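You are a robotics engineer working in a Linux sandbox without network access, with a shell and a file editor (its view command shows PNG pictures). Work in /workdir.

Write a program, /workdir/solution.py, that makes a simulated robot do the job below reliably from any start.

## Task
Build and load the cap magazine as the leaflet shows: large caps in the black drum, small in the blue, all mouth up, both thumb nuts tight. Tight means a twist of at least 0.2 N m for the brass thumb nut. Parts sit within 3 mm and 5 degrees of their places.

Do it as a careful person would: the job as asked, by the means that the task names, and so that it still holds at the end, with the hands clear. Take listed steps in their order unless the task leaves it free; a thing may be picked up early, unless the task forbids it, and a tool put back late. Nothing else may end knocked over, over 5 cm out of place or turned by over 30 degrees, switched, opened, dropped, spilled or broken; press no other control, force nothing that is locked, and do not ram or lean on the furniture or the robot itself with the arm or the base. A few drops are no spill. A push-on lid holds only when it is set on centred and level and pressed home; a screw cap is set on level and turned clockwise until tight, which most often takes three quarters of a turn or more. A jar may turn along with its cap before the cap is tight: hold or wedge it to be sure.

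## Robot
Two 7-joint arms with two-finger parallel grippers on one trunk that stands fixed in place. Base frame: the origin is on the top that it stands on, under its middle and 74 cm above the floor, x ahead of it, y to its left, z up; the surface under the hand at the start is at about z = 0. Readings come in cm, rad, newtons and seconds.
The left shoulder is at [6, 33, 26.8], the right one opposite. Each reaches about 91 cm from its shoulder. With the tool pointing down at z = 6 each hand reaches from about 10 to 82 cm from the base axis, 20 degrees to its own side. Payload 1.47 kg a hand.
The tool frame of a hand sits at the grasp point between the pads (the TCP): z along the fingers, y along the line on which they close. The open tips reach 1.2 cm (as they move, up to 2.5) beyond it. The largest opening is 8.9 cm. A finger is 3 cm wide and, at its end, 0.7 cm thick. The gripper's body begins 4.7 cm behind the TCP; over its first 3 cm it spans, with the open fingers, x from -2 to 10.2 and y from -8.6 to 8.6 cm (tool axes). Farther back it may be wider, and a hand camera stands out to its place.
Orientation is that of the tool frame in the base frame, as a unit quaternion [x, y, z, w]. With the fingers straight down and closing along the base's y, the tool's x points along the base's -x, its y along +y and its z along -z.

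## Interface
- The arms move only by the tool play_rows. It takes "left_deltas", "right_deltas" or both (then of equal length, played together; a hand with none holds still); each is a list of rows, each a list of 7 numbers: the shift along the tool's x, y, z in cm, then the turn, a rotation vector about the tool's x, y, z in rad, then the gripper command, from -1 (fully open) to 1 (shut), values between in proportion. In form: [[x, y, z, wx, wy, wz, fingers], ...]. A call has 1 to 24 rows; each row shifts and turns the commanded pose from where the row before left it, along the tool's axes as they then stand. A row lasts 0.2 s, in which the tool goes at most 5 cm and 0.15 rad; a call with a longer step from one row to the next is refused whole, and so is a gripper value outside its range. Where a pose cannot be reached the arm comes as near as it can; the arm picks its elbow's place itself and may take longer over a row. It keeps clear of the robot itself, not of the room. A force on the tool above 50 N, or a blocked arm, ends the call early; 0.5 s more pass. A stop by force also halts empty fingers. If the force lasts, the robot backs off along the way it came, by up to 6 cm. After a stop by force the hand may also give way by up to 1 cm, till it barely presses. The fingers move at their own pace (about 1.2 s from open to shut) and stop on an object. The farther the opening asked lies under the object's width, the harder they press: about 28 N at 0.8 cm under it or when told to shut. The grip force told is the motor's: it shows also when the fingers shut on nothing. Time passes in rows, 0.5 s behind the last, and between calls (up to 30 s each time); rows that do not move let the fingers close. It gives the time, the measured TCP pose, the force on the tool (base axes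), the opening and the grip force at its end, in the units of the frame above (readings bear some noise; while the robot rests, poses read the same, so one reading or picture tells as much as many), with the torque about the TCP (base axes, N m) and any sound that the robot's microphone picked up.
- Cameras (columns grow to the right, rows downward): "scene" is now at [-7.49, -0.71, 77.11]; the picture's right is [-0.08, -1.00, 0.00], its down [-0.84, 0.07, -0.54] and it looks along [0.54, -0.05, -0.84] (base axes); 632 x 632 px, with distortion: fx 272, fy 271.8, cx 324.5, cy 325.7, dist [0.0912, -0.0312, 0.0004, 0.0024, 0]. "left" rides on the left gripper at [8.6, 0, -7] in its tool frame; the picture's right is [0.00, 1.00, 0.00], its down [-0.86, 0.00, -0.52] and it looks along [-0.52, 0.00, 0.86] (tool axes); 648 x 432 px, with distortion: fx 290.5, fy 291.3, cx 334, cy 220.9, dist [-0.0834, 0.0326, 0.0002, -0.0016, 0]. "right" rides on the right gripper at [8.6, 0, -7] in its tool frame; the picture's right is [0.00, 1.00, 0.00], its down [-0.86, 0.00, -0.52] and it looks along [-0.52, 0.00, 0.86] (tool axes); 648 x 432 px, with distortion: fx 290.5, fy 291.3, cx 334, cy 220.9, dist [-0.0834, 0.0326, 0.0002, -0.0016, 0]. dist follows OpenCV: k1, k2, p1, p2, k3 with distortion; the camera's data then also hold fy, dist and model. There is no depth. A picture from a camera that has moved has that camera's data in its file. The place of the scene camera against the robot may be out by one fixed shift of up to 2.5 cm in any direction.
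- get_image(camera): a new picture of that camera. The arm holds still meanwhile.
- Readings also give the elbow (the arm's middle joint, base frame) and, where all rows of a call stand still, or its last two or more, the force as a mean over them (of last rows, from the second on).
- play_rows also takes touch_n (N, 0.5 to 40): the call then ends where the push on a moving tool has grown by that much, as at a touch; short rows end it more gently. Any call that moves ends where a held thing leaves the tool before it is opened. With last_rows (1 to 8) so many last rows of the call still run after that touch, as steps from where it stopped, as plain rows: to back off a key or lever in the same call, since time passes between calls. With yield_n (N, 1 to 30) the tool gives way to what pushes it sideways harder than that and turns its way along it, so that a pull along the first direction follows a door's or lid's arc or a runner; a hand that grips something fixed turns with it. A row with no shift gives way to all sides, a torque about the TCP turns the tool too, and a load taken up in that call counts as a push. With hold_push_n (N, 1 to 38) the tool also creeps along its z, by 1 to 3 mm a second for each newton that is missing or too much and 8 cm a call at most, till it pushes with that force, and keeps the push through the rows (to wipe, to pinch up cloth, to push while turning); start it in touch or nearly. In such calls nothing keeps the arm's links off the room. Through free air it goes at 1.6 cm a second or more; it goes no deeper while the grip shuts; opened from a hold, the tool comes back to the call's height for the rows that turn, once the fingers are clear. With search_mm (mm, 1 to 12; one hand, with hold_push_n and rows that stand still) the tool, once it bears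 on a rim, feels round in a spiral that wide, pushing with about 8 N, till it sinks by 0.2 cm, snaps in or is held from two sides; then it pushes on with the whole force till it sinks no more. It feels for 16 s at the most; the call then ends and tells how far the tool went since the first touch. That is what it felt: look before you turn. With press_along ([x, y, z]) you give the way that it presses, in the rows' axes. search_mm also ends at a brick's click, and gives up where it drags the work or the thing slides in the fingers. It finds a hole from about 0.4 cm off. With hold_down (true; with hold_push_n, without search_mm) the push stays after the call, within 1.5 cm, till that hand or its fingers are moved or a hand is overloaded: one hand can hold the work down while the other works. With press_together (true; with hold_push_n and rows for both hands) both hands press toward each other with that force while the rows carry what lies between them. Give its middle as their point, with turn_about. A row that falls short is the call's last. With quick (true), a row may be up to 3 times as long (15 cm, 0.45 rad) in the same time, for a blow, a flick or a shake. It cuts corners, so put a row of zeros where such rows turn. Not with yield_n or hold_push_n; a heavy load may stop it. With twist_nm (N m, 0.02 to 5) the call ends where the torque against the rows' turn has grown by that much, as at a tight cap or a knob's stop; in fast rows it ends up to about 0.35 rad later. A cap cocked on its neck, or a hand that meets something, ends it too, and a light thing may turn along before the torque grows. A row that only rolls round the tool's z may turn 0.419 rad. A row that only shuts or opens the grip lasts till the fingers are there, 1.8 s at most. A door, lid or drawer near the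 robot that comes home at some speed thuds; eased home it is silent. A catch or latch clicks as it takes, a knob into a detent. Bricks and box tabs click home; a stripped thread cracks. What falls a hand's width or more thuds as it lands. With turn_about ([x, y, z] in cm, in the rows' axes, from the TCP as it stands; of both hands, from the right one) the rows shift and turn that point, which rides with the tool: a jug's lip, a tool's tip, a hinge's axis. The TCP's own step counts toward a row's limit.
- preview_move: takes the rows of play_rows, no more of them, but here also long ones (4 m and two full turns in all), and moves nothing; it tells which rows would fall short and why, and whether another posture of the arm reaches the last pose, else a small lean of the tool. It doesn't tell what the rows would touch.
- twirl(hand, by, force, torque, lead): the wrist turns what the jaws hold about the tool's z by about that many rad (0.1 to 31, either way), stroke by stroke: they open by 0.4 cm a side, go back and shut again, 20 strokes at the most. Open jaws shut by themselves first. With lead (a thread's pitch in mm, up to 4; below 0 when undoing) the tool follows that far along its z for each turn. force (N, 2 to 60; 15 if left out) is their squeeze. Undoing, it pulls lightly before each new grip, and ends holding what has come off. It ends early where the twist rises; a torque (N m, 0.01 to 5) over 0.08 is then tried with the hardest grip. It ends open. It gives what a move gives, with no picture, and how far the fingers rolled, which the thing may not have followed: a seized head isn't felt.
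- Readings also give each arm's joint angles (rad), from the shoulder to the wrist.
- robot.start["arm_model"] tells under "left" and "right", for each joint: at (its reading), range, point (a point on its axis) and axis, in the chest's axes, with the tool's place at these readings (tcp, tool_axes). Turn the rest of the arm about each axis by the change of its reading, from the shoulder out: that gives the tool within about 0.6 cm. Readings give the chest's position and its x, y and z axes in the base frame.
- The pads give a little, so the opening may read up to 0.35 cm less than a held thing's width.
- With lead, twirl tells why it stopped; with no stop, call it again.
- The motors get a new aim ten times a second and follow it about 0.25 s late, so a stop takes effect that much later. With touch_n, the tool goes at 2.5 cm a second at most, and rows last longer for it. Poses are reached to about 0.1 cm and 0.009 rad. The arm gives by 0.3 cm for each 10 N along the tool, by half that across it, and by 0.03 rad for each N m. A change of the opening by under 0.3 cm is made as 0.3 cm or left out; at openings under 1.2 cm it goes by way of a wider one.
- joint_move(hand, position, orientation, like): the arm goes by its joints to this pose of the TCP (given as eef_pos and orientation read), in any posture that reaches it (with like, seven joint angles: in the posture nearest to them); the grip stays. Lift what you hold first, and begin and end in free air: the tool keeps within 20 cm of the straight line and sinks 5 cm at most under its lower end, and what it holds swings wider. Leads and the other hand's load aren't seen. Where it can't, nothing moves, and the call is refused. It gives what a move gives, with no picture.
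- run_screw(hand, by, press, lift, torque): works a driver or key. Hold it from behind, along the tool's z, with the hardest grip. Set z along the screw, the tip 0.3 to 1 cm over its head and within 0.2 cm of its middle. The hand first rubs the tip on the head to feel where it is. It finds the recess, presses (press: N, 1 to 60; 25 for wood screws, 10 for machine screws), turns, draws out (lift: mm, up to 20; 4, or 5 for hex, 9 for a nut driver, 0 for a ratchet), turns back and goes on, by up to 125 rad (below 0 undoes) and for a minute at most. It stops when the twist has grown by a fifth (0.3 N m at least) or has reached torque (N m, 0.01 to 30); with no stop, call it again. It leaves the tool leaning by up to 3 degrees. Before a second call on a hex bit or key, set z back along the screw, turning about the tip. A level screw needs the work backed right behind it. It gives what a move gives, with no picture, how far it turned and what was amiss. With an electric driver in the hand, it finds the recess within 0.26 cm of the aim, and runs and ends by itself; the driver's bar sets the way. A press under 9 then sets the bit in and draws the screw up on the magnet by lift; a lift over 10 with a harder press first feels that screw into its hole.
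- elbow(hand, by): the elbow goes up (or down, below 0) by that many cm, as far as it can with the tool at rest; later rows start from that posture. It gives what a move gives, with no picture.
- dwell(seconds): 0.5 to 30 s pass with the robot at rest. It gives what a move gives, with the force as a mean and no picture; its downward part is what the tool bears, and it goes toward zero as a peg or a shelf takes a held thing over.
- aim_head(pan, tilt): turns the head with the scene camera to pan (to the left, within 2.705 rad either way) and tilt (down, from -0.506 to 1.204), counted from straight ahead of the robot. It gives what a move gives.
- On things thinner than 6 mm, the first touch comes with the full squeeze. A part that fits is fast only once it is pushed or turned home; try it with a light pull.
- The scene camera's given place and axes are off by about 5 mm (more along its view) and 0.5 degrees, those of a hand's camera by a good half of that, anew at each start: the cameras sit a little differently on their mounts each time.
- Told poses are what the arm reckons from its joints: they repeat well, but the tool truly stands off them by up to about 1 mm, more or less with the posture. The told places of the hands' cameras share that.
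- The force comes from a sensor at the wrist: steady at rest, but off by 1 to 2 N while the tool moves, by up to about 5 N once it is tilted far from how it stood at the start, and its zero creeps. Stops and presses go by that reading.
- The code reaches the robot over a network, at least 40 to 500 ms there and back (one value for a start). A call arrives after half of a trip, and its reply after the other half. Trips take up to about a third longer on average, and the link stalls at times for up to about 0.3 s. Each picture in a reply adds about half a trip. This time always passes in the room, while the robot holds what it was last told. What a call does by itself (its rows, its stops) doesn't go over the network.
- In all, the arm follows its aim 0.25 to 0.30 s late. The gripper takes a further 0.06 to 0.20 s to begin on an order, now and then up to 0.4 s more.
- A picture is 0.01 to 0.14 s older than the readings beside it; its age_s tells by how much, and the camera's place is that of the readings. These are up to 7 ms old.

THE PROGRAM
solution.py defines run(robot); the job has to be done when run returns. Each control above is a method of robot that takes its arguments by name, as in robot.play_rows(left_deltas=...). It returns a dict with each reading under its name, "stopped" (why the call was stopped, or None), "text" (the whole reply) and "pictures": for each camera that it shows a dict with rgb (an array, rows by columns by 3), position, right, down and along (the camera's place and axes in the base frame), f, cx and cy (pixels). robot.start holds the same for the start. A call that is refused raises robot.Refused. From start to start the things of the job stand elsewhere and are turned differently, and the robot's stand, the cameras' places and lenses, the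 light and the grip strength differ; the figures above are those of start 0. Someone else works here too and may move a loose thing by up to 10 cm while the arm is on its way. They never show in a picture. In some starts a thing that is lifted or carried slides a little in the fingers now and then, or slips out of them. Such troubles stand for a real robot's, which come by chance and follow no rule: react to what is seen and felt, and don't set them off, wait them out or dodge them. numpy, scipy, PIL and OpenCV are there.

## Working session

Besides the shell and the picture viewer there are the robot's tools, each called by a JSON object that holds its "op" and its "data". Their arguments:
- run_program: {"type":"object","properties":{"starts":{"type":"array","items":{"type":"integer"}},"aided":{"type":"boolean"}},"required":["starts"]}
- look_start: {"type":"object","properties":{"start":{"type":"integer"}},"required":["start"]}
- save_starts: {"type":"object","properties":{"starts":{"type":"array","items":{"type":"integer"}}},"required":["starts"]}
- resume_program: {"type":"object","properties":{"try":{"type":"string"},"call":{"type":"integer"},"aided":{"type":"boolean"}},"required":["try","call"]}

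Start 0 reads:
time_s: 0.0
left_eef_pos: [37.26, 11.99, 33.76]
left_orientation: [0.0, 1.0, 0.0, 0.0]
left_ft_force: [0.0, 0.0, 0.0]
left_wrist_torque: [0.0, 0.0, 0.0]
left_width: 8.9
left_gripper_force: 0.1
left_joint angles: [0.787, -0.351, -0.162, 2.072, -0.056, 1.415, -2.498]
left_elbow: [2.9, 37.31, 56.1]
right_eef_pos: [33.23, -20.75, 35.08]
right_orientation: [0.0, 1.0, 0.0, -0.001]
right_ft_force: [0.0, 0.0, 0.0]
right_wrist_torque: [0.0, 0.0, 0.0]
right_width: 8.9
right_gripper_force: 0.1
right_joint angles: [1.073, -0.691, -0.431, 2.218, -0.269, 1.569, -2.409]
right_elbow: [0.8, -47.2, 52.41]
chest position: [0.0, -0.01, 26.8]
chest axes: [[1.0, 0.0, 0.0], [0.0, 1.0, 0.0], [0.0, 0.0, 1.0]]
head pan, tilt: [-0.084, 0.997]
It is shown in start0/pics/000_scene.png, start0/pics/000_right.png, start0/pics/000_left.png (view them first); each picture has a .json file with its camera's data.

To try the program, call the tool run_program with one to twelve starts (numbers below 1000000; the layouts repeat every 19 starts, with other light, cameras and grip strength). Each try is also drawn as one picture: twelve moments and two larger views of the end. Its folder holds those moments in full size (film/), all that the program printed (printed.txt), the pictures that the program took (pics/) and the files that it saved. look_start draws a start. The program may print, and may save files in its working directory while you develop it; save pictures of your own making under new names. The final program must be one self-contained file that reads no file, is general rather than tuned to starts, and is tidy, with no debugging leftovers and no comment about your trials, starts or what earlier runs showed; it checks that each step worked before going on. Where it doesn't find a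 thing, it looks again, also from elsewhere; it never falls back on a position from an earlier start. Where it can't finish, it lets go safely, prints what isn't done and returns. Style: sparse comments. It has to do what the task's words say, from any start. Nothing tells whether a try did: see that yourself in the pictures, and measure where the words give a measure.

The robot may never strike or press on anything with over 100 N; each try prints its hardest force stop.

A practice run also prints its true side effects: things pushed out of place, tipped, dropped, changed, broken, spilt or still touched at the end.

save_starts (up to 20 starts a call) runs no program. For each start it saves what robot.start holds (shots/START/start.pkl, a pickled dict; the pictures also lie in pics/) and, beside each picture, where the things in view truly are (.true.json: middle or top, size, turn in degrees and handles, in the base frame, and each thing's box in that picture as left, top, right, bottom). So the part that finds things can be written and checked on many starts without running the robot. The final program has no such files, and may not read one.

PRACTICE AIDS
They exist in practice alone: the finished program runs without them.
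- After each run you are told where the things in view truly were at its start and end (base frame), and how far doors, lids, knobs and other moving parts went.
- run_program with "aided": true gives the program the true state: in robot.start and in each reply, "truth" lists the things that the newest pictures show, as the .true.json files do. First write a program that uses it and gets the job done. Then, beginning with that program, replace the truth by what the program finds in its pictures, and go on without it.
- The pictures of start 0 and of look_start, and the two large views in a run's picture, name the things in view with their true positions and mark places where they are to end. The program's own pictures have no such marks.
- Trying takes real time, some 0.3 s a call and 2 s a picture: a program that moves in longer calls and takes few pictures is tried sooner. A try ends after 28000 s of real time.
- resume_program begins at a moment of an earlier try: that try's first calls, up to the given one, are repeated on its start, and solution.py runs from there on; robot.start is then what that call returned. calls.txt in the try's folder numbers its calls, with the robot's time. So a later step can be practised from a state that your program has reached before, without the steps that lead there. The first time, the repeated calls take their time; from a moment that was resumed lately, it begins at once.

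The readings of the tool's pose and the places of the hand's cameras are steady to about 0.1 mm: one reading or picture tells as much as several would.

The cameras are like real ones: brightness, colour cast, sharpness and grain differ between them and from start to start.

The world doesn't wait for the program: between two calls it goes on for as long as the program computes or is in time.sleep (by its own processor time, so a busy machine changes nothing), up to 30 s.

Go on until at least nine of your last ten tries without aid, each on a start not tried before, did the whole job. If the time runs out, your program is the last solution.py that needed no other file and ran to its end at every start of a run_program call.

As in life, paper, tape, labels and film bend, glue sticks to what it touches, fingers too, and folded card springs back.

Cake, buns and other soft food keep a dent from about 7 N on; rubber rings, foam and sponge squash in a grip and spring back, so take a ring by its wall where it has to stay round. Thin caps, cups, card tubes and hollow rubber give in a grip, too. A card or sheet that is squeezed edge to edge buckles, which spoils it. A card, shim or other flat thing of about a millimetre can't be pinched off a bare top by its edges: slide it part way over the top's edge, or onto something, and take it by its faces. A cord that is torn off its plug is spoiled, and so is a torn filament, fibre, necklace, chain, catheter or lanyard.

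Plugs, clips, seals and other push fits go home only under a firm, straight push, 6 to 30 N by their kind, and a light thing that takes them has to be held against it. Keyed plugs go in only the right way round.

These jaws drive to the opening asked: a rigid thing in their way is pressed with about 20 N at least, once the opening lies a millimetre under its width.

```bash
cd /workdir; ls -laR . | head -50; cat start0/pics/*.json; nproc; free -g; python3 -c "import cv2, scipy, numpy; print(cv2.__version__, scipy.__version__, numpy.__version__)"; pip list 2>/dev/null
```

```text
.:
total 16
drwxr-xr-x  4 agent agent 4096 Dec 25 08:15 .
drwxr-xr-x 22 root  root  4096 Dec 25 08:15 ..
drwxr-xr-x  2 agent agent 4096 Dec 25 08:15 pics
drwxr-xr-x  3 agent agent 4096 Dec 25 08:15 start0

./pics:
total 8
drwxr-xr-x 2 agent agent 4096 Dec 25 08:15 .
drwxr-xr-x 4 agent agent 4096 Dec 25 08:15 ..

./start0:
total 12
drwxr-xr-x 3 agent agent 4096 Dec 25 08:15 .
drwxr-xr-x 4 agent agent 4096 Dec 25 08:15 ..
drwxr-xr-x 2 agent agent 4096 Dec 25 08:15 pics

./start0/pics:
total 1284
drwxr-xr-x 2 agent agent   4096 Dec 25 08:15 .
drwxr-xr-x 3 agent agent   4096 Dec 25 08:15 ..
-rw-r--r-- 1 agent agent    269 Jan  1  1970 000_left.json
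-rw-r--r-- 1 agent agent 432371 Jan  1  1970 000_left.png
-rw-r--r-- 1 agent agent    269 Jan  1  1970 000_right.json
-rw-r--r-- 1 agent agent 340043 Jan  1  1970 000_right.png
-rw-r--r-- 1 agent agent    273 Jan  1  1970 000_scene.json
-rw-r--r-- 1 agent agent 516020 Jan  1  1970 000_scene.png
{"position": [28.61, 12.01, 40.79], "right": [-0.0002, 1.0, 0.0005], "down": [0.8566, -0.0, 0.5161], "along": [0.5161, 0.0005, -0.8566], "f": 290.5, "cx": 334.0, "cy": 220.9, "fy": 291.3, "dist": [-0.0834, 0.0326, 0.0002, -0.0016, 0], "model": "radial", "age_s": 0.052}{"position": [24.64, -20.66, 42.08], "right": [-0.0003, 1.0, -0.0002], "down": [0.8572, 0.0005, 0.515], "along": [0.515, -0.0, -0.8572], "f": 290.5, "cx": 334.0, "cy": 220.9, "fy": 291.3, "dist": [-0.0834, 0.0326, 0.0002, -0.0016, 0], "model": "radial", "age_s": 0.038}{"position": [-7.49, -0.71, 77.11], "right": [-0.083, -0.9966, 0.0], "down": [-0.8366, 0.0697, -0.5434], "along": [0.5415, -0.0451, -0.8395], "f": 272.0, "cx": 324.5, "cy": 325.7, "fy": 271.8, "dist": [0.0912, -0.0312, 0.0004, 0.0024, 0], "model": "radial", "age_s": 0.026}2
               total        used        free      shared  buff/cache   available
Mem:               3           0           3           0           0           3
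Swap:              0           0           0
4.12.0 1.16.1 2.3.5
```

View /workdir/start0/pics/000_scene.png

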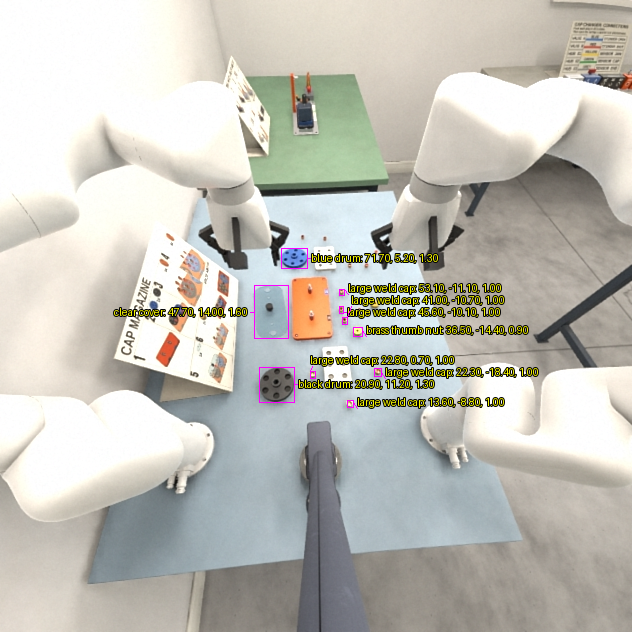

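View /workdir/start0/pics/000_right.png

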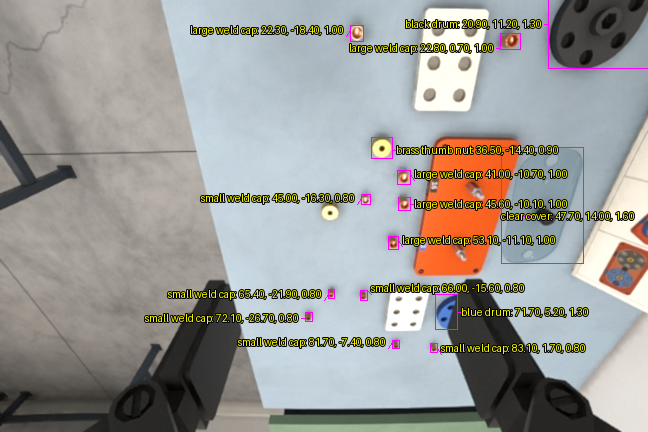

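View /workdir/start0/pics/000_left.png

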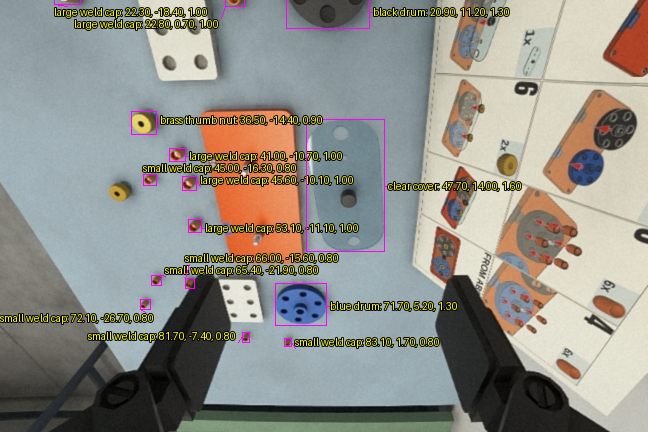

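{"op": "save_starts", "data": {"starts": [0,1,2,3,4,5,6,7,8,9,10,11,12,13,14,15,16,17,18]}}

```text
shots/0: start.pkl, pics/000_scene.true.json, pics/000_right.true.json, pics/000_left.true.json
shots/1: start.pkl, pics/000_scene.true.json, pics/000_right.true.json, pics/000_left.true.json
shots/2: start.pkl, pics/000_scene.true.json, pics/000_right.true.json, pics/000_left.true.json
shots/3: start.pkl, pics/000_scene.true.json, pics/000_right.true.json, pics/000_left.true.json
shots/4: start.pkl, pics/000_scene.true.json, pics/000_right.true.json, pics/000_left.true.json
shots/5: start.pkl, pics/000_scene.true.json, pics/000_right.true.json, pics/000_left.true.json
shots/6: start.pkl, pics/000_scene.true.json, pics/000_right.true.json, pics/000_left.true.json
shots/7: start.pkl, pics/000_scene.true.json, pics/000_right.true.json, pics/000_left.true.json
shots/8: start.pkl, pics/000_scene.true.json, pics/000_right.true.json, pics/000_left.true.json
shots/9: start.pkl, pics/000_scene.true.json, pics/000_right.true.json, pics/000_left.true.json
shots/10: start.pkl, pics/000_scene.true.json, pics/000_right.true.json, pics/000_left.true.json
shots/11: start.pkl, pics/000_scene.true.json, pics/000_right.true.json, pics/000_left.true.json
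shots/12: start.pkl, pics/000_scene.true.json, pics/000_right.true.json, pics/000_left.true.json
shots/13: start.pkl, pics/000_scene.true.json, pics/000_right.true.json, pics/000_left.true.json
shots/14: start.pkl, pics/000_scene.true.json, pics/000_right.true.json, pics/000_left.true.json
shots/15: start.pkl, pics/000_scene.true.json, pics/000_right.true.json, pics/000_left.true.json
shots/16: start.pkl, pics/000_scene.true.json, pics/000_right.true.json, pics/000_left.true.json
shots/17: start.pkl, pics/000_scene.true.json, pics/000_right.true.json, pics/000_left.true.json
shots/18: start.pkl, pics/000_scene.true.json, pics/000_right.true.json, pics/000_left.true.json
```

```bash
cd /workdir; ls shots/0 shots/0/pics; cat shots/0/pics/000_scene.true.json; echo; cat shots/0/pics/000_right.true.json; echo; python3 -c "
import pickle
d=pickle.load(open('shots/0/start.pkl','rb'))
for k,v in d.items():
    if k=='pictures':
        for c,p in v.items(): print(c,{a:(b if a!='rgb' else b.shape) for a,b in p.items()})
    else: print(k,repr(v))
"
```

```text
shots/0:
pics
start.pkl

shots/0/pics:
000_left.json
000_left.png
000_left.true.json
000_right.json
000_right.png
000_right.true.json
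000_scene.json
000_scene.png
000_scene.true.json
{"time_s": 0.0, "things": [{"name": "black drum", "centre": [20.9, 11.2, 1.3], "size": [9.8, 9.8, 2.6], "yaw": 180.0, "tilt": 0, "foot_top_z": [0.0, 2.6], "box": [259, 367, 294, 402]}, {"name": "large weld cap", "centre": [45.6, -10.1, 1.0], "size": [1.6, 1.6, 2.0], "yaw": 92.0, "tilt": 0, "foot_top_z": [0.0, 2.0], "box": [339, 306, 343, 313]}, {"name": "large weld cap", "centre": [22.3, -18.4, 1.0], "size": [1.6, 1.6, 2.0], "yaw": 61.0, "tilt": 0, "foot_top_z": [0.0, 2.0], "box": [374, 368, 381, 376]}, {"name": "large weld cap", "centre": [41.0, -10.7, 1.0], "size": [1.6, 1.6, 2.0], "yaw": 107.0, "tilt": 0, "foot_top_z": [0.0, 2.0], "box": [342, 317, 347, 324]}, {"name": "large weld cap", "centre": [13.6, -8.8, 1.0], "size": [1.6, 1.6, 2.0], "yaw": -150.0, "tilt": 0, "foot_top_z": [0.0, 2.0], "box": [347, 400, 353, 407]}, {"name": "large weld cap", "centre": [22.8, 0.7, 1.0], "size": [1.6, 1.6, 2.0], "yaw": 150.0, "tilt": 0, "foot_top_z": [0.0, 2.0], "box": [310, 371, 315, 378]}, {"name": "large weld cap", "centre": [53.1, -11.1, 1.0], "size": [1.6, 1.6, 2.0], "yaw": 135.0, "tilt": 0, "foot_top_z": [0.0, 2.0], "box": [339, 289, 344, 295]}, {"name": "blue drum", "centre": [71.7, 5.2, 1.3], "size": [9.8, 9.8, 2.6], "yaw": 169.0, "tilt": 0, "foot_top_z": [0.0, 2.6], "box": [281, 248, 307, 268]}, {"name": "small weld cap", "centre": [65.4, -21.9, 0.8], "size": [1.3, 1.3, 1.6], "yaw": 71.0, "tilt": 0, "foot_top_z": [0.0, 1.6]}, {"name": "small weld cap", "centre": [83.1, 1.7, 0.8], "size": [1.3, 1.3, 1.6], "yaw": 136.0, "tilt": 0, "foot_top_z": [0.0, 1.6]}, {"name": "small weld cap", "centre": [45.0, -16.3, 0.8], "size": [1.3, 1.3, 1.6], "yaw": -31.0, "tilt": 0, "foot_top_z": [0.0, 1.6]}, {"name": "small weld cap", "centre": [66.0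, -15.6, 0.8], "size": [1.3, 1.3, 1.6], "yaw": -120.0, "tilt": 0, "foot_top_z": [0.0, 1.6]}, {"name": "small weld cap", "centre": [81.7, -7.4, 0.8], "size": [1.3, 1.3, 1.6], "yaw": 152.0, "tilt": 0, "foot_top_z": [0.0, 1.6]}, {"name": "small weld cap", "centre": [72.1, -26.7, 0.8], "size": [1.3, 1.3, 1.6], "yaw": 96.0, "tilt": 0, "foot_top_z": [0.0, 1.6]}, {"name": "clear cover", "centre": [47.7, 14.0, 1.6], "size": [22.0, 10.4, 3.1], "yaw": 8.0, "tilt": 0, "foot_top_z": [0.0, 3.1], "box": [254, 285, 288, 338]}, {"name": "brass thumb nut", "centre": [36.5, -14.4, 0.9], "size": [2.7, 2.7, 1.8], "yaw": -91.0, "tilt": 0, "foot_top_z": [0.0, 1.8], "box": [353, 327, 362, 336]}]}
{"time_s": 0.0, "things": [{"name": "black drum", "centre": [20.9, 11.2, 1.3], "size": [9.8, 9.8, 2.6], "yaw": 180.0, "tilt": 0, "foot_top_z": [0.0, 2.6], "box": [548, -6, 652, 68]}, {"name": "large weld cap", "centre": [45.6, -10.1, 1.0], "size": [1.6, 1.6, 2.0], "yaw": 92.0, "tilt": 0, "foot_top_z": [0.0, 2.0], "box": [398, 197, 410, 210]}, {"name": "large weld cap", "centre": [22.3, -18.4, 1.0], "size": [1.6, 1.6, 2.0], "yaw": 61.0, "tilt": 0, "foot_top_z": [0.0, 2.0], "box": [350, 25, 363, 41]}, {"name": "large weld cap", "centre": [41.0, -10.7, 1.0], "size": [1.6, 1.6, 2.0], "yaw": 107.0, "tilt": 0, "foot_top_z": [0.0, 2.0], "box": [397, 170, 410, 184]}, {"name": "large weld cap", "centre": [13.6, -8.8, 1.0], "size": [1.6, 1.6, 2.0], "yaw": -150.0, "tilt": 0, "foot_top_z": [0.0, 2.0]}, {"name": "large weld cap", "centre": [22.8, 0.7, 1.0], "size": [1.6, 1.6, 2.0], "yaw": 150.0, "tilt": 0, "foot_top_z": [0.0, 2.0], "box": [500, 33, 520, 49]}, {"name": "large weld cap", "centre": [53.1, -11.1, 1.0], "size": [1.6, 1.6, 2.0], "yaw": 135.0, "tilt": 0, "foot_top_z": [0.0, 2.0], "box": [388, 236, 398, 249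]}, {"name": "blue drum", "centre": [71.7, 5.2, 1.3], "size": [9.8, 9.8, 2.6], "yaw": 169.0, "tilt": 0, "foot_top_z": [0.0, 2.6], "box": [435, 294, 457, 329]}, {"name": "small weld cap", "centre": [65.4, -21.9, 0.8], "size": [1.3, 1.3, 1.6], "yaw": 71.0, "tilt": 0, "foot_top_z": [0.0, 1.6], "box": [328, 289, 334, 298]}, {"name": "small weld cap", "centre": [83.1, 1.7, 0.8], "size": [1.3, 1.3, 1.6], "yaw": 136.0, "tilt": 0, "foot_top_z": [0.0, 1.6], "box": [430, 343, 437, 352]}, {"name": "small weld cap", "centre": [45.0, -16.3, 0.8], "size": [1.3, 1.3, 1.6], "yaw": -31.0, "tilt": 0, "foot_top_z": [0.0, 1.6], "box": [361, 194, 370, 204]}, {"name": "small weld cap", "centre": [66.0, -15.6, 0.8], "size": [1.3, 1.3, 1.6], "yaw": -120.0, "tilt": 0, "foot_top_z": [0.0, 1.6], "box": [360, 290, 367, 300]}, {"name": "small weld cap", "centre": [81.7, -7.4, 0.8], "size": [1.3, 1.3, 1.6], "yaw": 152.0, "tilt": 0, "foot_top_z": [0.0, 1.6], "box": [392, 340, 399, 348]}, {"name": "small weld cap", "centre": [72.1, -26.7, 0.8], "size": [1.3, 1.3, 1.6], "yaw": 96.0, "tilt": 0, "foot_top_z": [0.0, 1.6], "box": [305, 312, 312, 321]}, {"name": "clear cover", "centre": [47.7, 14.0, 1.6], "size": [22.0, 10.4, 3.1], "yaw": 8.0, "tilt": 0, "foot_top_z": [0.0, 3.1], "box": [501, 147, 583, 263]}, {"name": "brass thumb nut", "centre": [36.5, -14.4, 0.9], "size": [2.7, 2.7, 1.8], "yaw": -91.0, "tilt": 0, "foot_top_z": [0.0, 1.8], "box": [371, 137, 392, 158]}]}
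stopped None
text 'time_s: 0.0\nleft_eef_pos: [37.26, 11.99, 33.76]\nleft_orientation: [0.0, 1.0, 0.0, 0.0]\nleft_ft_force: [0.0, 0.0, 0.0]\nleft_wrist_torque: [0.0, 0.0, 0.0]\nleft_width: 8.9\nleft_gripper_force: 0.1\nleft_joint angles: [0.787, -0.351, -0.162, 2.072, -0.056, 1.415, -2.498]\nleft_elbow: [2.9, 37.31, 56.1]\nright_eef_pos: [33.23, -20.75, 35.08]\nright_orientation: [0.0, 1.0, 0.0, -0.001]\nright_ft_force: [0.0, 0.0, 0.0]\nright_wrist_torque: [0.0, 0.0, 0.0]\nright_width: 8.9\nright_gripper_force: 0.1\nright_joint angles: [1.073, -0.691, -0.431, 2.218, -0.269, 1.569, -2.409]\nright_elbow: [0.8, -47.2, 52.41]\nchest position: [0.0, -0.01, 26.8]\nchest axes: [[1.0, 0.0, 0.0], [0.0, 1.0, 0.0], [0.0, 0.0, 1.0]]\nhead pan, tilt: [-0.084, 0.997]'
time_s 0.0
left_eef_pos [37.26, 11.99, 33.76]
left_orientation [0.0, 1.0, 0.0, 0.0]
left_ft_force [0.0, 0.0, 0.0]
left_wrist_torque [0.0, 0.0, 0.0]
left_width 8.9
left_gripper_force 0.1
left_joint angles [0.787, -0.351, -0.162, 2.072, -0.056, 1.415, -2.498]
left_elbow [2.9, 37.31, 56.1]
right_eef_pos [33.23, -20.75, 35.08]
right_orientation [0.0, 1.0, 0.0, -0.001]
right_ft_force [0.0, 0.0, 0.0]
right_wrist_torque [0.0, 0.0, 0.0]
right_width 8.9
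right_gripper_force 0.1
right_joint angles [1.073, -0.691, -0.431, 2.218, -0.269, 1.569, -2.409]
right_elbow [0.8, -47.2, 52.41]
chest position [0.0, -0.01, 26.8]
chest axes [[1.0, 0.0, 0.0], [0.0, 1.0, 0.0], [0.0, 0.0, 1.0]]
head pan, tilt [-0.084, 0.997]
scene {'position': array([-7.49, -0.71, 77.11]), 'right': array([-0.083 , -0.9966,  0.    ]), 'down': array([-0.8366,  0.0697, -0.5434]), 'along': array([ 0.5415, -0.0451, -0.8395]), 'f': 272.0, 'cx': 324.5, 'cy': 325.7, 'fy': 271.8, 'dist': array([ 0.0912, -0.0312,  0.0004,  0.0024,  0.    ]), 'model': 'radial', 'age_s': 0.026, 'rgb': (632, 632, 3)}
right {'position': array([ 24.64, -20.66,  42.08]), 'right': array([-3.e-04,  1.e+00, -2.e-04]), 'down': array([8.572e-01, 5.000e-04, 5.150e-01]), 'along': array([ 0.515 , -0.    , -0.8572]), 'f': 290.5, 'cx': 334.0, 'cy': 220.9, 'fy': 291.3, 'dist': array([-0.0834,  0.0326,  0.0002, -0.0016,  0.    ]), 'model': 'radial', 'age_s': 0.038, 'rgb': (432, 648, 3)}
left {'position': array([28.61, 12.01, 40.79]), 'right': array([-2.e-04,  1.e+00,  5.e-04]), 'down': array([ 0.8566, -0.    ,  0.5161]), 'along': array([ 5.161e-01,  5.000e-04, -8.566e-01]), 'f': 290.5, 'cx': 334.0, 'cy': 220.9, 'fy': 291.3, 'dist': array([-0.0834,  0.0326,  0.0002, -0.0016,  0.    ]), 'model': 'radial', 'age_s': 0.052, 'rgb': (432, 648, 3)}
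arm_model {'left': {'at': [0.78784, -0.35029, -0.16162, 2.07223, -0.05603, 1.41564, -2.49687], 'range': [[-3.05433, 3.05433], [-2.02458, 2.05949], [-3.05433, 3.05433], [-0.05236, 3.15905], [-3.05433, 3.05433], [-1.65806, 3.10669], [-3.05433, 3.05433]], 'point': [[6.0, 33.0, 0.0], [6.0, 33.0, 0.0], [-1.09, 40.13, 27.52], [2.94, 37.27, 29.3], [31.2, 16.57, 31.66], [31.2, 16.57, 31.66], [37.28, 12.0, 21.96]], 'axis': [[0.0, 0.0, -1.0], [0.7088, 0.7054, 0.0], [0.2421, -0.2433, -0.9393], [0.593, 0.8033, -0.0552], [-0.7898, 0.5936, 0.1545], [0.6009, 0.7994, 0.0001], [0.0, -0.0001, 1.0]], 'slides': [False, False, False, False, False, False, False], 'tcp': [37.28, 12.0, 6.98], 'tool_axes': [[-1.0, -0.0001, 0.0], [-0.0001, 1.0, 0.0001], [0.0, 0.0001, -1.0]]}, 'right': {'at': [1.07373, -0.6908, -0.43127, 2.21814, -0.26913, 1.5694, -2.40821], 'range': [[-3.05433, 3.05433], [-2.02458, 2.05949], [-3.05433, 3.05433], [-0.05236, 3.15905], [-3.05433, 3.05433], [-1.65806, 3.10669], [-3.05433, 3.05433]], 'point': [[6.0, -33.0, 0.0], [6.0, -33.0, 0.0], [-2.9, -49.41, 22.58], [0.78, -47.23, 25.62], [27.61, -25.81, 32.99], [27.61, -25.81, 32.99], [33.25, -20.73, 23.28]], 'axis': [[0.0, 0.0, 1.0], [-0.879, 0.4769, 0.0], [-0.3039, -0.5601, 0.7707], [-0.6448, 0.7164, 0.2664], [0.7427, 0.6696, -0.003], [-0.6696, 0.7427, 0.0005], [-0.0014, -0.0007, -1.0]], 'slides': [False, False, False, False, False, False, False], 'tcp': [33.22, -20.74, 8.3], 'tool_axes': [[-1.0, -0.0002, 0.0014], [-0.0002, 1.0, -0.0007], [-0.0014, -0.0007, -1.0]]}}
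```

```bash
cd /workdir; mkdir -p tmp; python3 -c "
import pickle,cv2,numpy as np
ims=[]
for s in range(19):
    d=pickle.load(open(f'shots/{s}/start.pkl','rb'))
    p=d['pictures']['scene']
    im=p['rgb'][130:530,100:540].copy()
    cv2.putText(im,str(s),(5,25),0,0.9,(255,0,0),2)
    ims.append(im)
    print(s,p['rgb'].shape,p['position'],p['f'],d['head pan, tilt'],d['left_eef_pos'],d['right_eef_pos'],d['pictures']['left']['f'],d['pictures']['left']['rgb'].shape,d['pictures']['left']['position'], d['chest position'])
ims.append(np.zeros_like(ims[0]))
for k in range(2):
    sub=ims[k*10:k*10+10]+[np.zeros_like(ims[0])]*2
    g=np.vstack([np.hstack(sub[r*4:r*4+4]) for r in range(3)])
    cv2.imwrite(f'tmp/all{k}.png',g[:,:,::-1])
"
```

```text
0 (632, 632, 3) [-7.49 -0.71 77.11] 272.0 [-0.084, 0.997] [37.26, 11.99, 33.76] [33.23, -20.75, 35.08] 290.5 (432, 648, 3) [28.61 12.01 40.79] [0.0, -0.01, 26.8]
1 (632, 632, 3) [-8.94 -2.29 76.12] 273.9 [-0.314, 1.119] [45.55, -8.5, 27.3] [42.14, -48.31, 28.84] 290.5 (432, 648, 3) [36.91 -8.52 34.3 ] [0.01, 0.02, 26.79]
2 (632, 632, 3) [-8.11 -1.26 76.59] 268.2 [-0.157, 1.058] [46.28, -0.37, 31.04] [44.95, -43.88, 29.92] 290.5 (432, 648, 3) [37.66 -0.41 38.03] [0.03, -0.01, 26.79]
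3 (632, 632, 3) [-8.46  0.61 76.24] 306.5 [0.08, 1.103] [39.38, 24.32, 27.59] [38.74, -5.52, 32.62] 290.5 (432, 648, 3) [30.73 24.31 34.6 ] [0.02, -0.0, 26.8]
4 (632, 632, 3) [-8.8  -0.67 75.98] 309.2 [-0.093, 1.14] [44.86, 11.29, 28.65] [33.51, -20.26, 35.67] 290.5 (432, 648, 3) [36.29 11.31 35.64] [-0.01, -0.01, 26.81]
5 (632, 632, 3) [-8.13  0.26 76.49] 266.4 [0.033, 1.072] [41.16, 21.11, 31.28] [35.2, -17.16, 32.59] 290.5 (432, 648, 3) [32.57 21.14 38.3 ] [-0.0, 0.01, 26.8]
6 (632, 632, 3) [-9.38 -0.19 75.56] 297.8 [-0.028, 1.201] [38.28, 8.55, 29.63] [37.03, -27.8, 35.99] 290.5 (432, 648, 3) [29.59  8.57 36.63] [0.01, -0.02, 26.8]
7 (632, 632, 3) [-8.5   1.04 76.25] 272.4 [0.138, 1.103] [36.09, 34.59, 33.33] [46.26, -0.85, 35.05] 290.5 (432, 648, 3) [27.48 34.59 40.31] [0.01, -0.03, 26.8]
8 (632, 632, 3) [-7.1  -0.52 77.5 ] 274.0 [-0.058, 0.951] [31.91, 3.14, 36.79] [39.68, -23.88, 32.23] 290.5 (432, 648, 3) [23.25  3.13 43.77] [0.0, 0.01, 26.79]
9 (632, 632, 3) [-7.44 -0.36 77.13] 275.1 [-0.042, 0.993] [41.52, 33.57, 26.25] [51.07, -8.64, 31.9] 290.5 (432, 648, 3) [32.93 33.59 33.27] [-0.02, 0.0, 26.79]
10 (632, 632, 3) [-8.11 -1.07 76.56] 268.4 [-0.134, 1.063] [43.93, 14.53, 27.94] [35.61, -16.36, 33.97] 290.5 (432, 648, 3) [35.36 14.55 34.95] [-0.02, 0.01, 26.79]
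11 (632, 632, 3) [-8.21 -0.6  76.45] 270.7 [-0.077, 1.077] [42.2, 19.09, 30.37] [34.14, -19.17, 34.24] 290.5 (432, 648, 3) [33.63 19.04 37.38] [0.02, -0.01, 26.8]
12 (632, 632, 3) [-9.32 -0.15 75.59] 296.3 [-0.021, 1.194] [42.69, 17.81, 30.47] [35.81, -15.87, 33.09] 290.5 (432, 648, 3) [34.11 17.83 37.5 ] [0.01, 0.01, 26.79]
13 (632, 632, 3) [-7.17  0.83 77.44] 274.1 [0.094, 0.956] [42.48, 18.37, 29.61] [43.01, -17.16, 29.98] 290.5 (432, 648, 3) [33.83 18.41 36.62] [0.01, 0.01, 26.79]
14 (632, 632, 3) [-8.28 -1.25 76.45] 308.7 [-0.161, 1.077] [36.88, 13.11, 32.3] [39.63, -23.92, 30.42] 290.5 (432, 648, 3) [28.26 13.15 39.29] [0.01, 0.02, 26.8]
15 (632, 632, 3) [-8.7  -0.   76.04] 269.4 [-0.002, 1.131] [37.17, 12.34, 31.47] [34.51, -18.51, 35.8] 290.5 (432, 648, 3) [28.57 12.35 38.46] [0.01, 0.0, 26.8]
16 (632, 632, 3) [-9.57  1.61 75.56] 301.1 [0.246, 1.201] [34.35, 41.53, 34.94] [46.27, 1.27, 30.59] 290.5 (432, 648, 3) [25.72 41.47 41.95] [-0.0, -0.01, 26.8]
17 (632, 632, 3) [-8.46 -2.67 76.61] 272.0 [-0.34, 1.058] [38.21, 8.52, 31.66] [38.53, -25.59, 30.21] 290.5 (432, 648, 3) [29.63  8.5  38.67] [0.0, 0.01, 26.78]
18 (632, 632, 3) [-8.6  -2.51 76.44] 267.3 [-0.328, 1.077] [38.51, 6.96, 32.67] [37.93, -26.49, 32.85] 290.5 (432, 648, 3) [29.94  6.96 39.69] [0.01, 0.01, 26.81]
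```

View /workdir/tmp/all0.png

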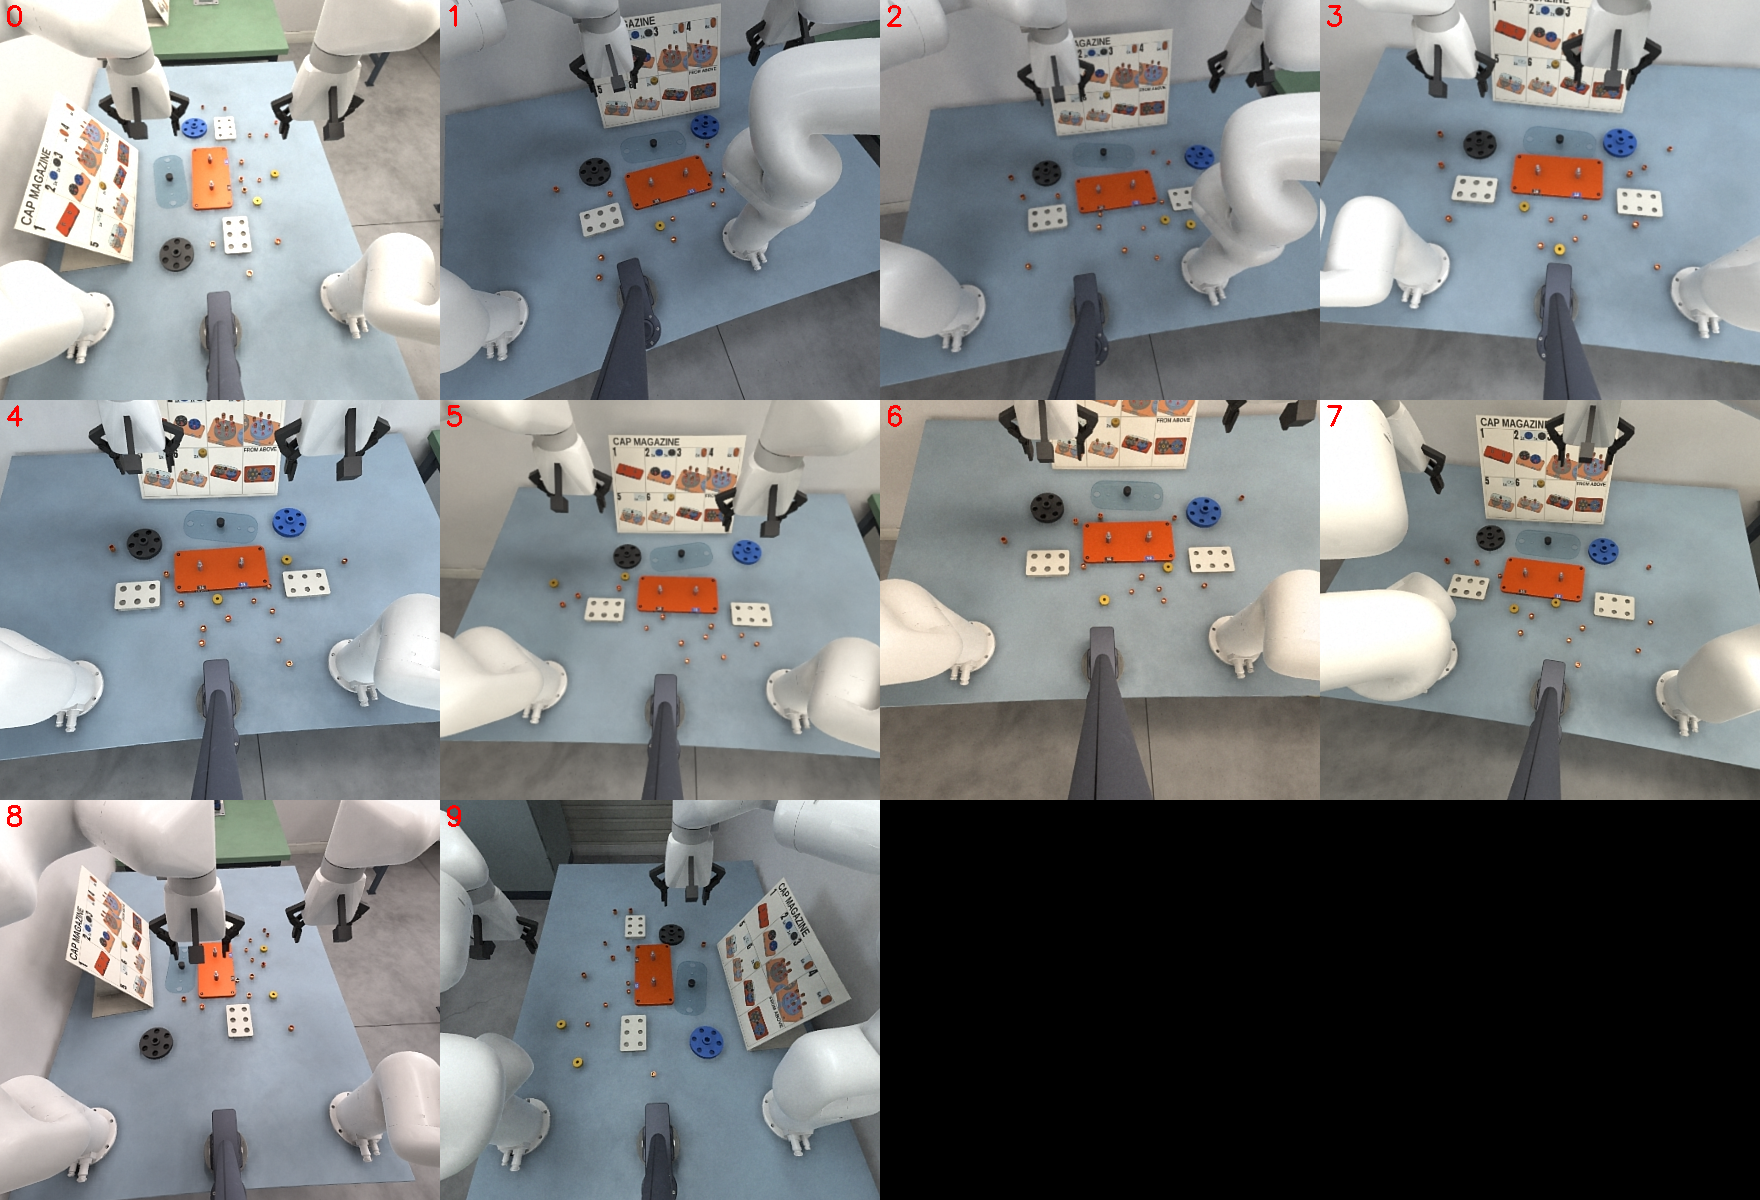

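View /workdir/tmp/all1.png

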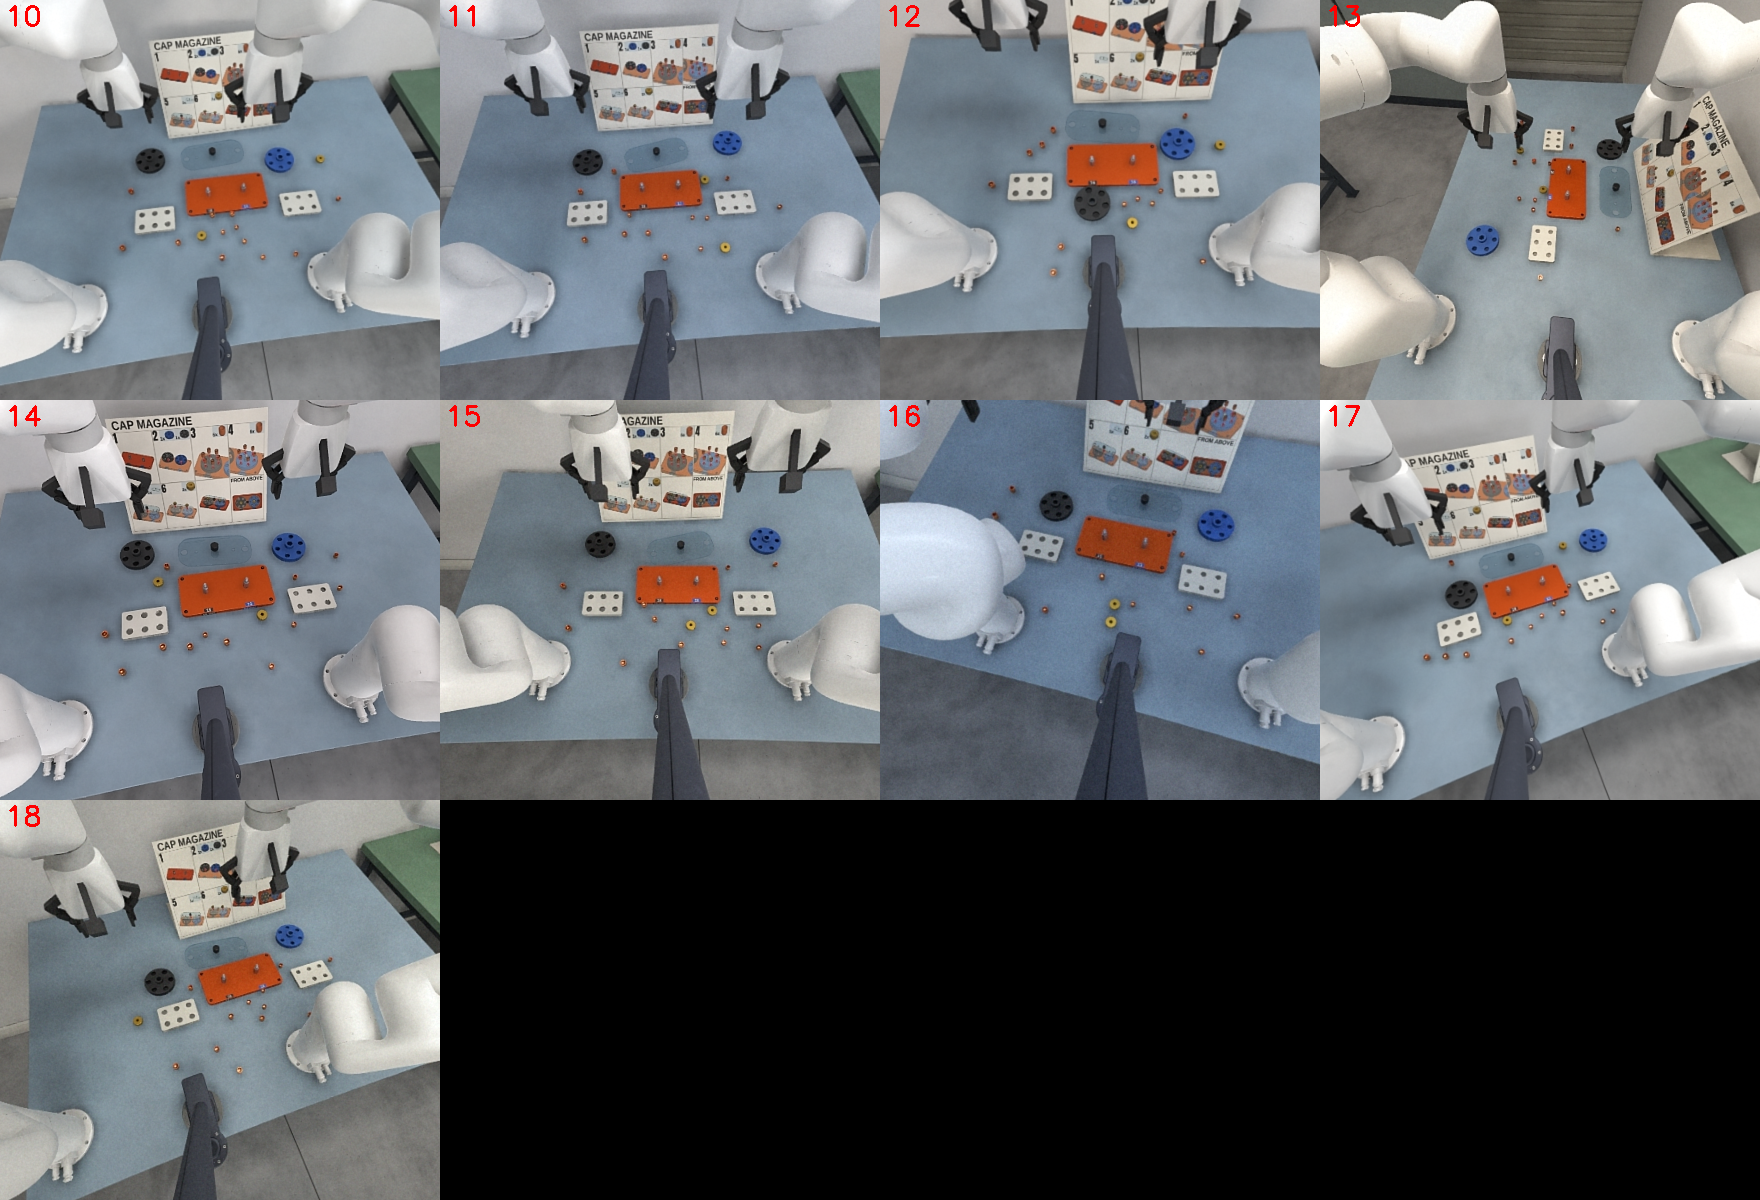

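```bash
cd /workdir; python3 -c "
import json
for s in range(19):
    th={}
    for c in ['scene','left','right']:
        for t in json.load(open(f'shots/{s}/pics/000_{c}.true.json'))['things']:
            th[(t['name'],tuple(t['centre']))]=t
    print('---',s,len(th))
    out={}
    for (n,c),t in th.items():
        out.setdefault(n,[]).append((c[0],c[1])+((c[2],t['tilt']) if t['tilt'] or t['foot_top_z'][0]>0.05 else ())+((t['yaw'],) if 'cap' not in n and 'nut' not in n else ()))
    for n,v in out.items(): print(' ',n,v)
"
```

```text
--- 0 16
  black drum [(20.9, 11.2, 180.0)]
  large weld cap [(45.6, -10.1), (22.3, -18.4), (41.0, -10.7), (13.6, -8.8), (22.8, 0.7), (53.1, -11.1)]
  blue drum [(71.7, 5.2, 169.0)]
  small weld cap [(65.4, -21.9), (83.1, 1.7), (45.0, -16.3), (66.0, -15.6), (81.7, -7.4), (72.1, -26.7)]
  clear cover [(47.7, 14.0, 8.0)]
  brass thumb nut [(36.5, -14.4)]
--- 1 14
  black drum [(40.3, 3.1, -160.0)]
  large weld cap [(11.3, -13.5), (37.2, 15.5), (7.6, 8.4), (12.5, 6.9), (30.8, 0.4)]
  blue drum [(46.9, -37.0, -84.0)]
  small weld cap [(21.8, -32.8), (28.5, -31.6), (39.0, -34.8)]
  clear cover [(44.6, -17.6, -95.0)]
  brass thumb nut [(16.4, -11.0)]
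  leaflet [(64.9, -25.0, -94.0)]
  large cap holder [(23.5, 4.5)]
--- 2 16
  black drum [(45.6, 9.0, 180.0)]
  large weld cap [(22.7, -5.8), (45.2, 20.8), (37.1, 17.0), (35.7, 5.9), (14.2, 15.5), (14.5, -12.1)]
  blue drum [(43.9, -44.4, 82.0)]
  small weld cap [(43.2, -33.1), (48.4, -29.0)]
  clear cover [(50.6, -11.4, -102.0)]
  brass thumb nut [(22.0, -26.1), (19.4, -33.3)]
  small cap holder [(28.5, -35.5)]
  large cap holder [(28.5, 9.5)]
  leaflet [(71.4, -16.8, -91.0)]
--- 3 16
  black drum [(44.0, 26.0, 15.0)]
  large weld cap [(13.8, 4.8), (46.3, 38.5), (19.1, 29.7), (35.3, 35.6), (37.1, -18.2), (21.8, -19.2)]
  blue drum [(48.2, -15.8, 1.0)]
  small weld cap [(46.9, -30.1), (22.8, -6.2), (21.3, 2.7), (11.3, -23.9), (16.5, -3.9), (39.8, -22.5)]
  clear cover [(47.1, 2.3, -94.0)]
  brass thumb nut [(13.3, 0.0)]
--- 4 16
  black drum [(45.0, 18.3, -19.0)]
  large weld cap [(24.9, 8.1), (43.7, 27.2), (17.7, 2.7), (34.1, 12.0), (19.8, -3.8), (13.9, 3.2)]
  blue drum [(49.1, -24.5, 65.0)]
  small weld cap [(24.4, -11.0), (21.1, -15.4), (34.4, -37.3), (28.3, -15.6), (7.3, -17.4), (13.2, -15.8)]
  clear cover [(49.9, -4.0, -102.0)]
  brass thumb nut [(25.5, -1.4)]
--- 5 16
  black drum [(49.6, 14.7, 93.0)]
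  large weld cap [(36.3, 16.1), (33.0, 28.7), (26.5, 1.4), (29.7, 32.8), (23.9, -13.2), (18.3, -4.2)]
  blue drum [(52.7, -27.1, 104.0)]
  small weld cap [(22.8, 6.2), (21.5, -22.1), (19.0, -26.0)]
  clear cover [(50.5, -4.1, -79.0)]
  brass thumb nut [(37.3, 37.3), (40.8, 14.6)]
  large cap holder [(28.5, 19.5)]
  small cap holder [(28.5, -25.5)]
--- 6 16
  black drum [(47.2, 15.5, -76.0)]
  large weld cap [(27.1, 4.7), (35.8, 27.0), (41.7, 7.0), (23.6, -11.1), (43.4, -0.3)]
  blue drum [(44.4, -30.7, 161.0)]
  small weld cap [(42.5, -22.0), (16.6, -16.5), (20.7, -27.7), (20.0, -15.6), (48.8, -42.4), (19.4, -8.2)]
  clear cover [(51.7, -8.5, -94.0)]
  brass thumb nut [(26.3, -18.5), (17.1, -0.8)]
--- 7 16
  black drum [(48.6, 27.3, -38.0)]
  large weld cap [(37.7, 29.2), (36.9, 38.9), (20.0, -6.7), (21.5, 8.5), (16.0, 10.7)]
  blue drum [(48.5, -11.3, -171.0)]
  small weld cap [(15.9, -22.4), (9.4, -6.3), (15.8, -3.3), (24.7, -25.9), (33.9, 20.8), (43.8, -25.8)]
  clear cover [(49.2, 7.5, -90.0)]
  brass thumb nut [(23.2, 14.0), (26.8, 1.9)]
--- 8 16
  black drum [(29.5, 19.1, 121.0)]
  large weld cap [(44.6, -10.7), (44.6, 11.2), (58.1, -17.4), (52.9, -12.6), (41.2, 5.2), (31.7, -22.2)]
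  blue drum [(80.1, 10.0, -159.0)]
  small weld cap [(51.6, -7.3), (76.6, -20.3), (66.1, -11.9), (71.3, -14.1), (73.8, -21.3), (60.9, -13.6)]
  clear cover [(59.0, 12.3, -4.0)]
  brass thumb nut [(66.1, -18.6)]
--- 9 16
  black drum [(70.1, -7.3, -122.0)]
  large weld cap [(82.9, 14.6), (64.1, -18.8), (51.5, 23.6), (83.4, 8.4), (63.2, 8.9), (58.8, 14.3)]
  blue drum [(25.7, -15.0, 77.0)]
  small weld cap [(66.2, 17.5), (32.9, 20.5), (44.4, 8.4), (39.5, 15.6), (47.8, 8.6), (16.7, 0.8)]
  clear cover [(46.2, -12.6, -9.0)]
  brass thumb nut [(33.0, 28.2)]
--- 10 16
  black drum [(51.3, 16.0, 42.0)]
  large weld cap [(27.8, -2.9), (39.4, 21.9), (27.3, -9.0), (20.9, 23.6), (14.2, -4.3), (20.3, 7.9)]
  blue drum [(45.9, -28.0, -67.0)]
  small weld cap [(28.3, -42.7), (22.8, -9.7), (21.8, -5.4)]
  clear cover [(51.6, -5.5, -85.0)]
  brass thumb nut [(21.5, 0.9), (43.9, -41.5)]
  large cap holder [(28.5, 14.5)]
  small cap holder [(28.5, -30.5)]
--- 11 16
  black drum [(47.9, 20.6, -6.0)]
  large weld cap [(42.9, 11.7), (20.4, 1.6), (13.0, -2.8), (20.0, 19.8), (36.1, 22.2), (20.7, 8.5)]
  blue drum [(51.9, -27.7, -152.0)]
  small weld cap [(23.9, -16.4), (26.8, 6.9), (24.4, -12.0), (37.2, -25.0), (25.8, -38.6)]
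  clear cover [(49.5, -2.8, -77.0)]
  brass thumb nut [(14.4, -19.9), (37.2, -17.6)]
--- 12 16
  black drum [(18.6, 2.7, -165.0)]
  large weld cap [(36.5, 17.0), (33.9, 20.4), (41.4, 14.0), (0.5, 12.3), (6.7, 10.6), (24.2, 29.9)]
  blue drum [(36.3, -22.0, -83.0)]
  small weld cap [(19.3, -9.6), (17.9, -5.9), (21.5, -16.0), (17.9, -13.5), (45.5, -25.2), (2.6, -24.5)]
  clear cover [(42.9, -0.5, -97.0)]
  brass thumb nut [(12.6, -7.7)]
--- 13 16
  black drum [(71.5, -15.4, -26.0)]
  large weld cap [(75.5, 21.6), (81.7, -0.9), (83.3, 20.4), (62.4, 12.9), (71.5, -0.7), (61.2, 20.0)]
  blue drum [(29.0, 24.9, -88.0)]
  small weld cap [(45.0, 10.6), (18.9, 6.3), (41.1, 10.8), (62.0, 7.1), (36.4, -16.2), (45.1, 16.0)]
  clear cover [(52.2, -16.4, 178.0)]
  brass thumb nut [(67.6, 18.8)]
--- 14 16
  black drum [(51.1, 15.8, 174.0)]
  large weld cap [(16.4, 20.1), (21.0, 10.3), (26.8, 24.4), (45.1, 7.5), (19.6, -5.7), (20.0, 3.6)]
  blue drum [(46.6, -29.0, -23.0)]
  small weld cap [(35.8, -28.0), (11.9, -15.4), (30.4, -39.0), (22.6, -0.6), (41.0, -41.6), (21.7, -23.8)]
  clear cover [(49.4, -7.0, -95.0)]
  brass thumb nut [(40.3, 10.3)]
--- 15 16
  black drum [(45.1, 22.5, 141.0)]
  large weld cap [(29.2, 32.1), (22.8, 7.1, 1.0, 1), (15.7, 28.5), (5.8, 12.2), (18.3, 3.9), (10.6, -3.6)]
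  blue drum [(46.1, -32.2, -157.0)]
  small weld cap [(11.4, -15.6), (35.8, -19.1), (10.1, -25.0), (36.8, -34.0), (16.5, -25.9), (15.5, -16.9)]
  clear cover [(43.9, -4.3, -76.0)]
  brass thumb nut [(21.0, -13.0)]
--- 16 16
  black drum [(42.7, 29.3, -30.0)]
  large weld cap [(10.8, 22.3), (44.7, 43.5), (34.7, 45.0), (23.4, 10.4), (28.3, 46.9)]
  blue drum [(46.8, -16.8, 30.0)]
  small weld cap [(41.6, -5.9), (20.9, -25.0), (35.2, -9.2), (9.9, -17.7), (17.8, 0.8), (20.3, -13.5)]
  clear cover [(50.1, 4.4, -88.0)]
  brass thumb nut [(11.7, 5.1), (16.6, 5.3)]
--- 17 16
  black drum [(40.1, 6.7, 85.0)]
  large weld cap [(53.0, 7.4), (19.8, -3.9), (21.6, 14.4), (23.0, 19.3), (20.1, 9.0), (23.3, -21.1)]
  blue drum [(46.8, -41.9, 40.0)]
  small weld cap [(31.7, -26.7), (27.2, -19.8), (24.5, -14.8), (16.7, -31.4)]
  clear cover [(48.3, -12.0, -91.0)]
  brass thumb nut [(26.3, -4.4), (47.8, -30.7)]
  large cap holder [(28.5, 9.5)]
--- 18 16
  black drum [(42.2, 2.3, -100.0)]
  large weld cap [(22.6, -15.5), (19.0, -24.1), (13.4, 3.9), (14.3, -8.3), (6.7, -12.3), (36.3, -6.5)]
  blue drum [(45.6, -45.8, -131.0)]
  small weld cap [(25.5, -22.5), (34.9, -37.6), (27.8, -28.3), (31.6, -54.1)]
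  clear cover [(47.9, -19.0, -96.0)]
  brass thumb nut [(30.4, 11.4)]
  large cap holder [(28.5, -0.5)]
  leaflet [(67.7, -29.1, -89.0)]
```

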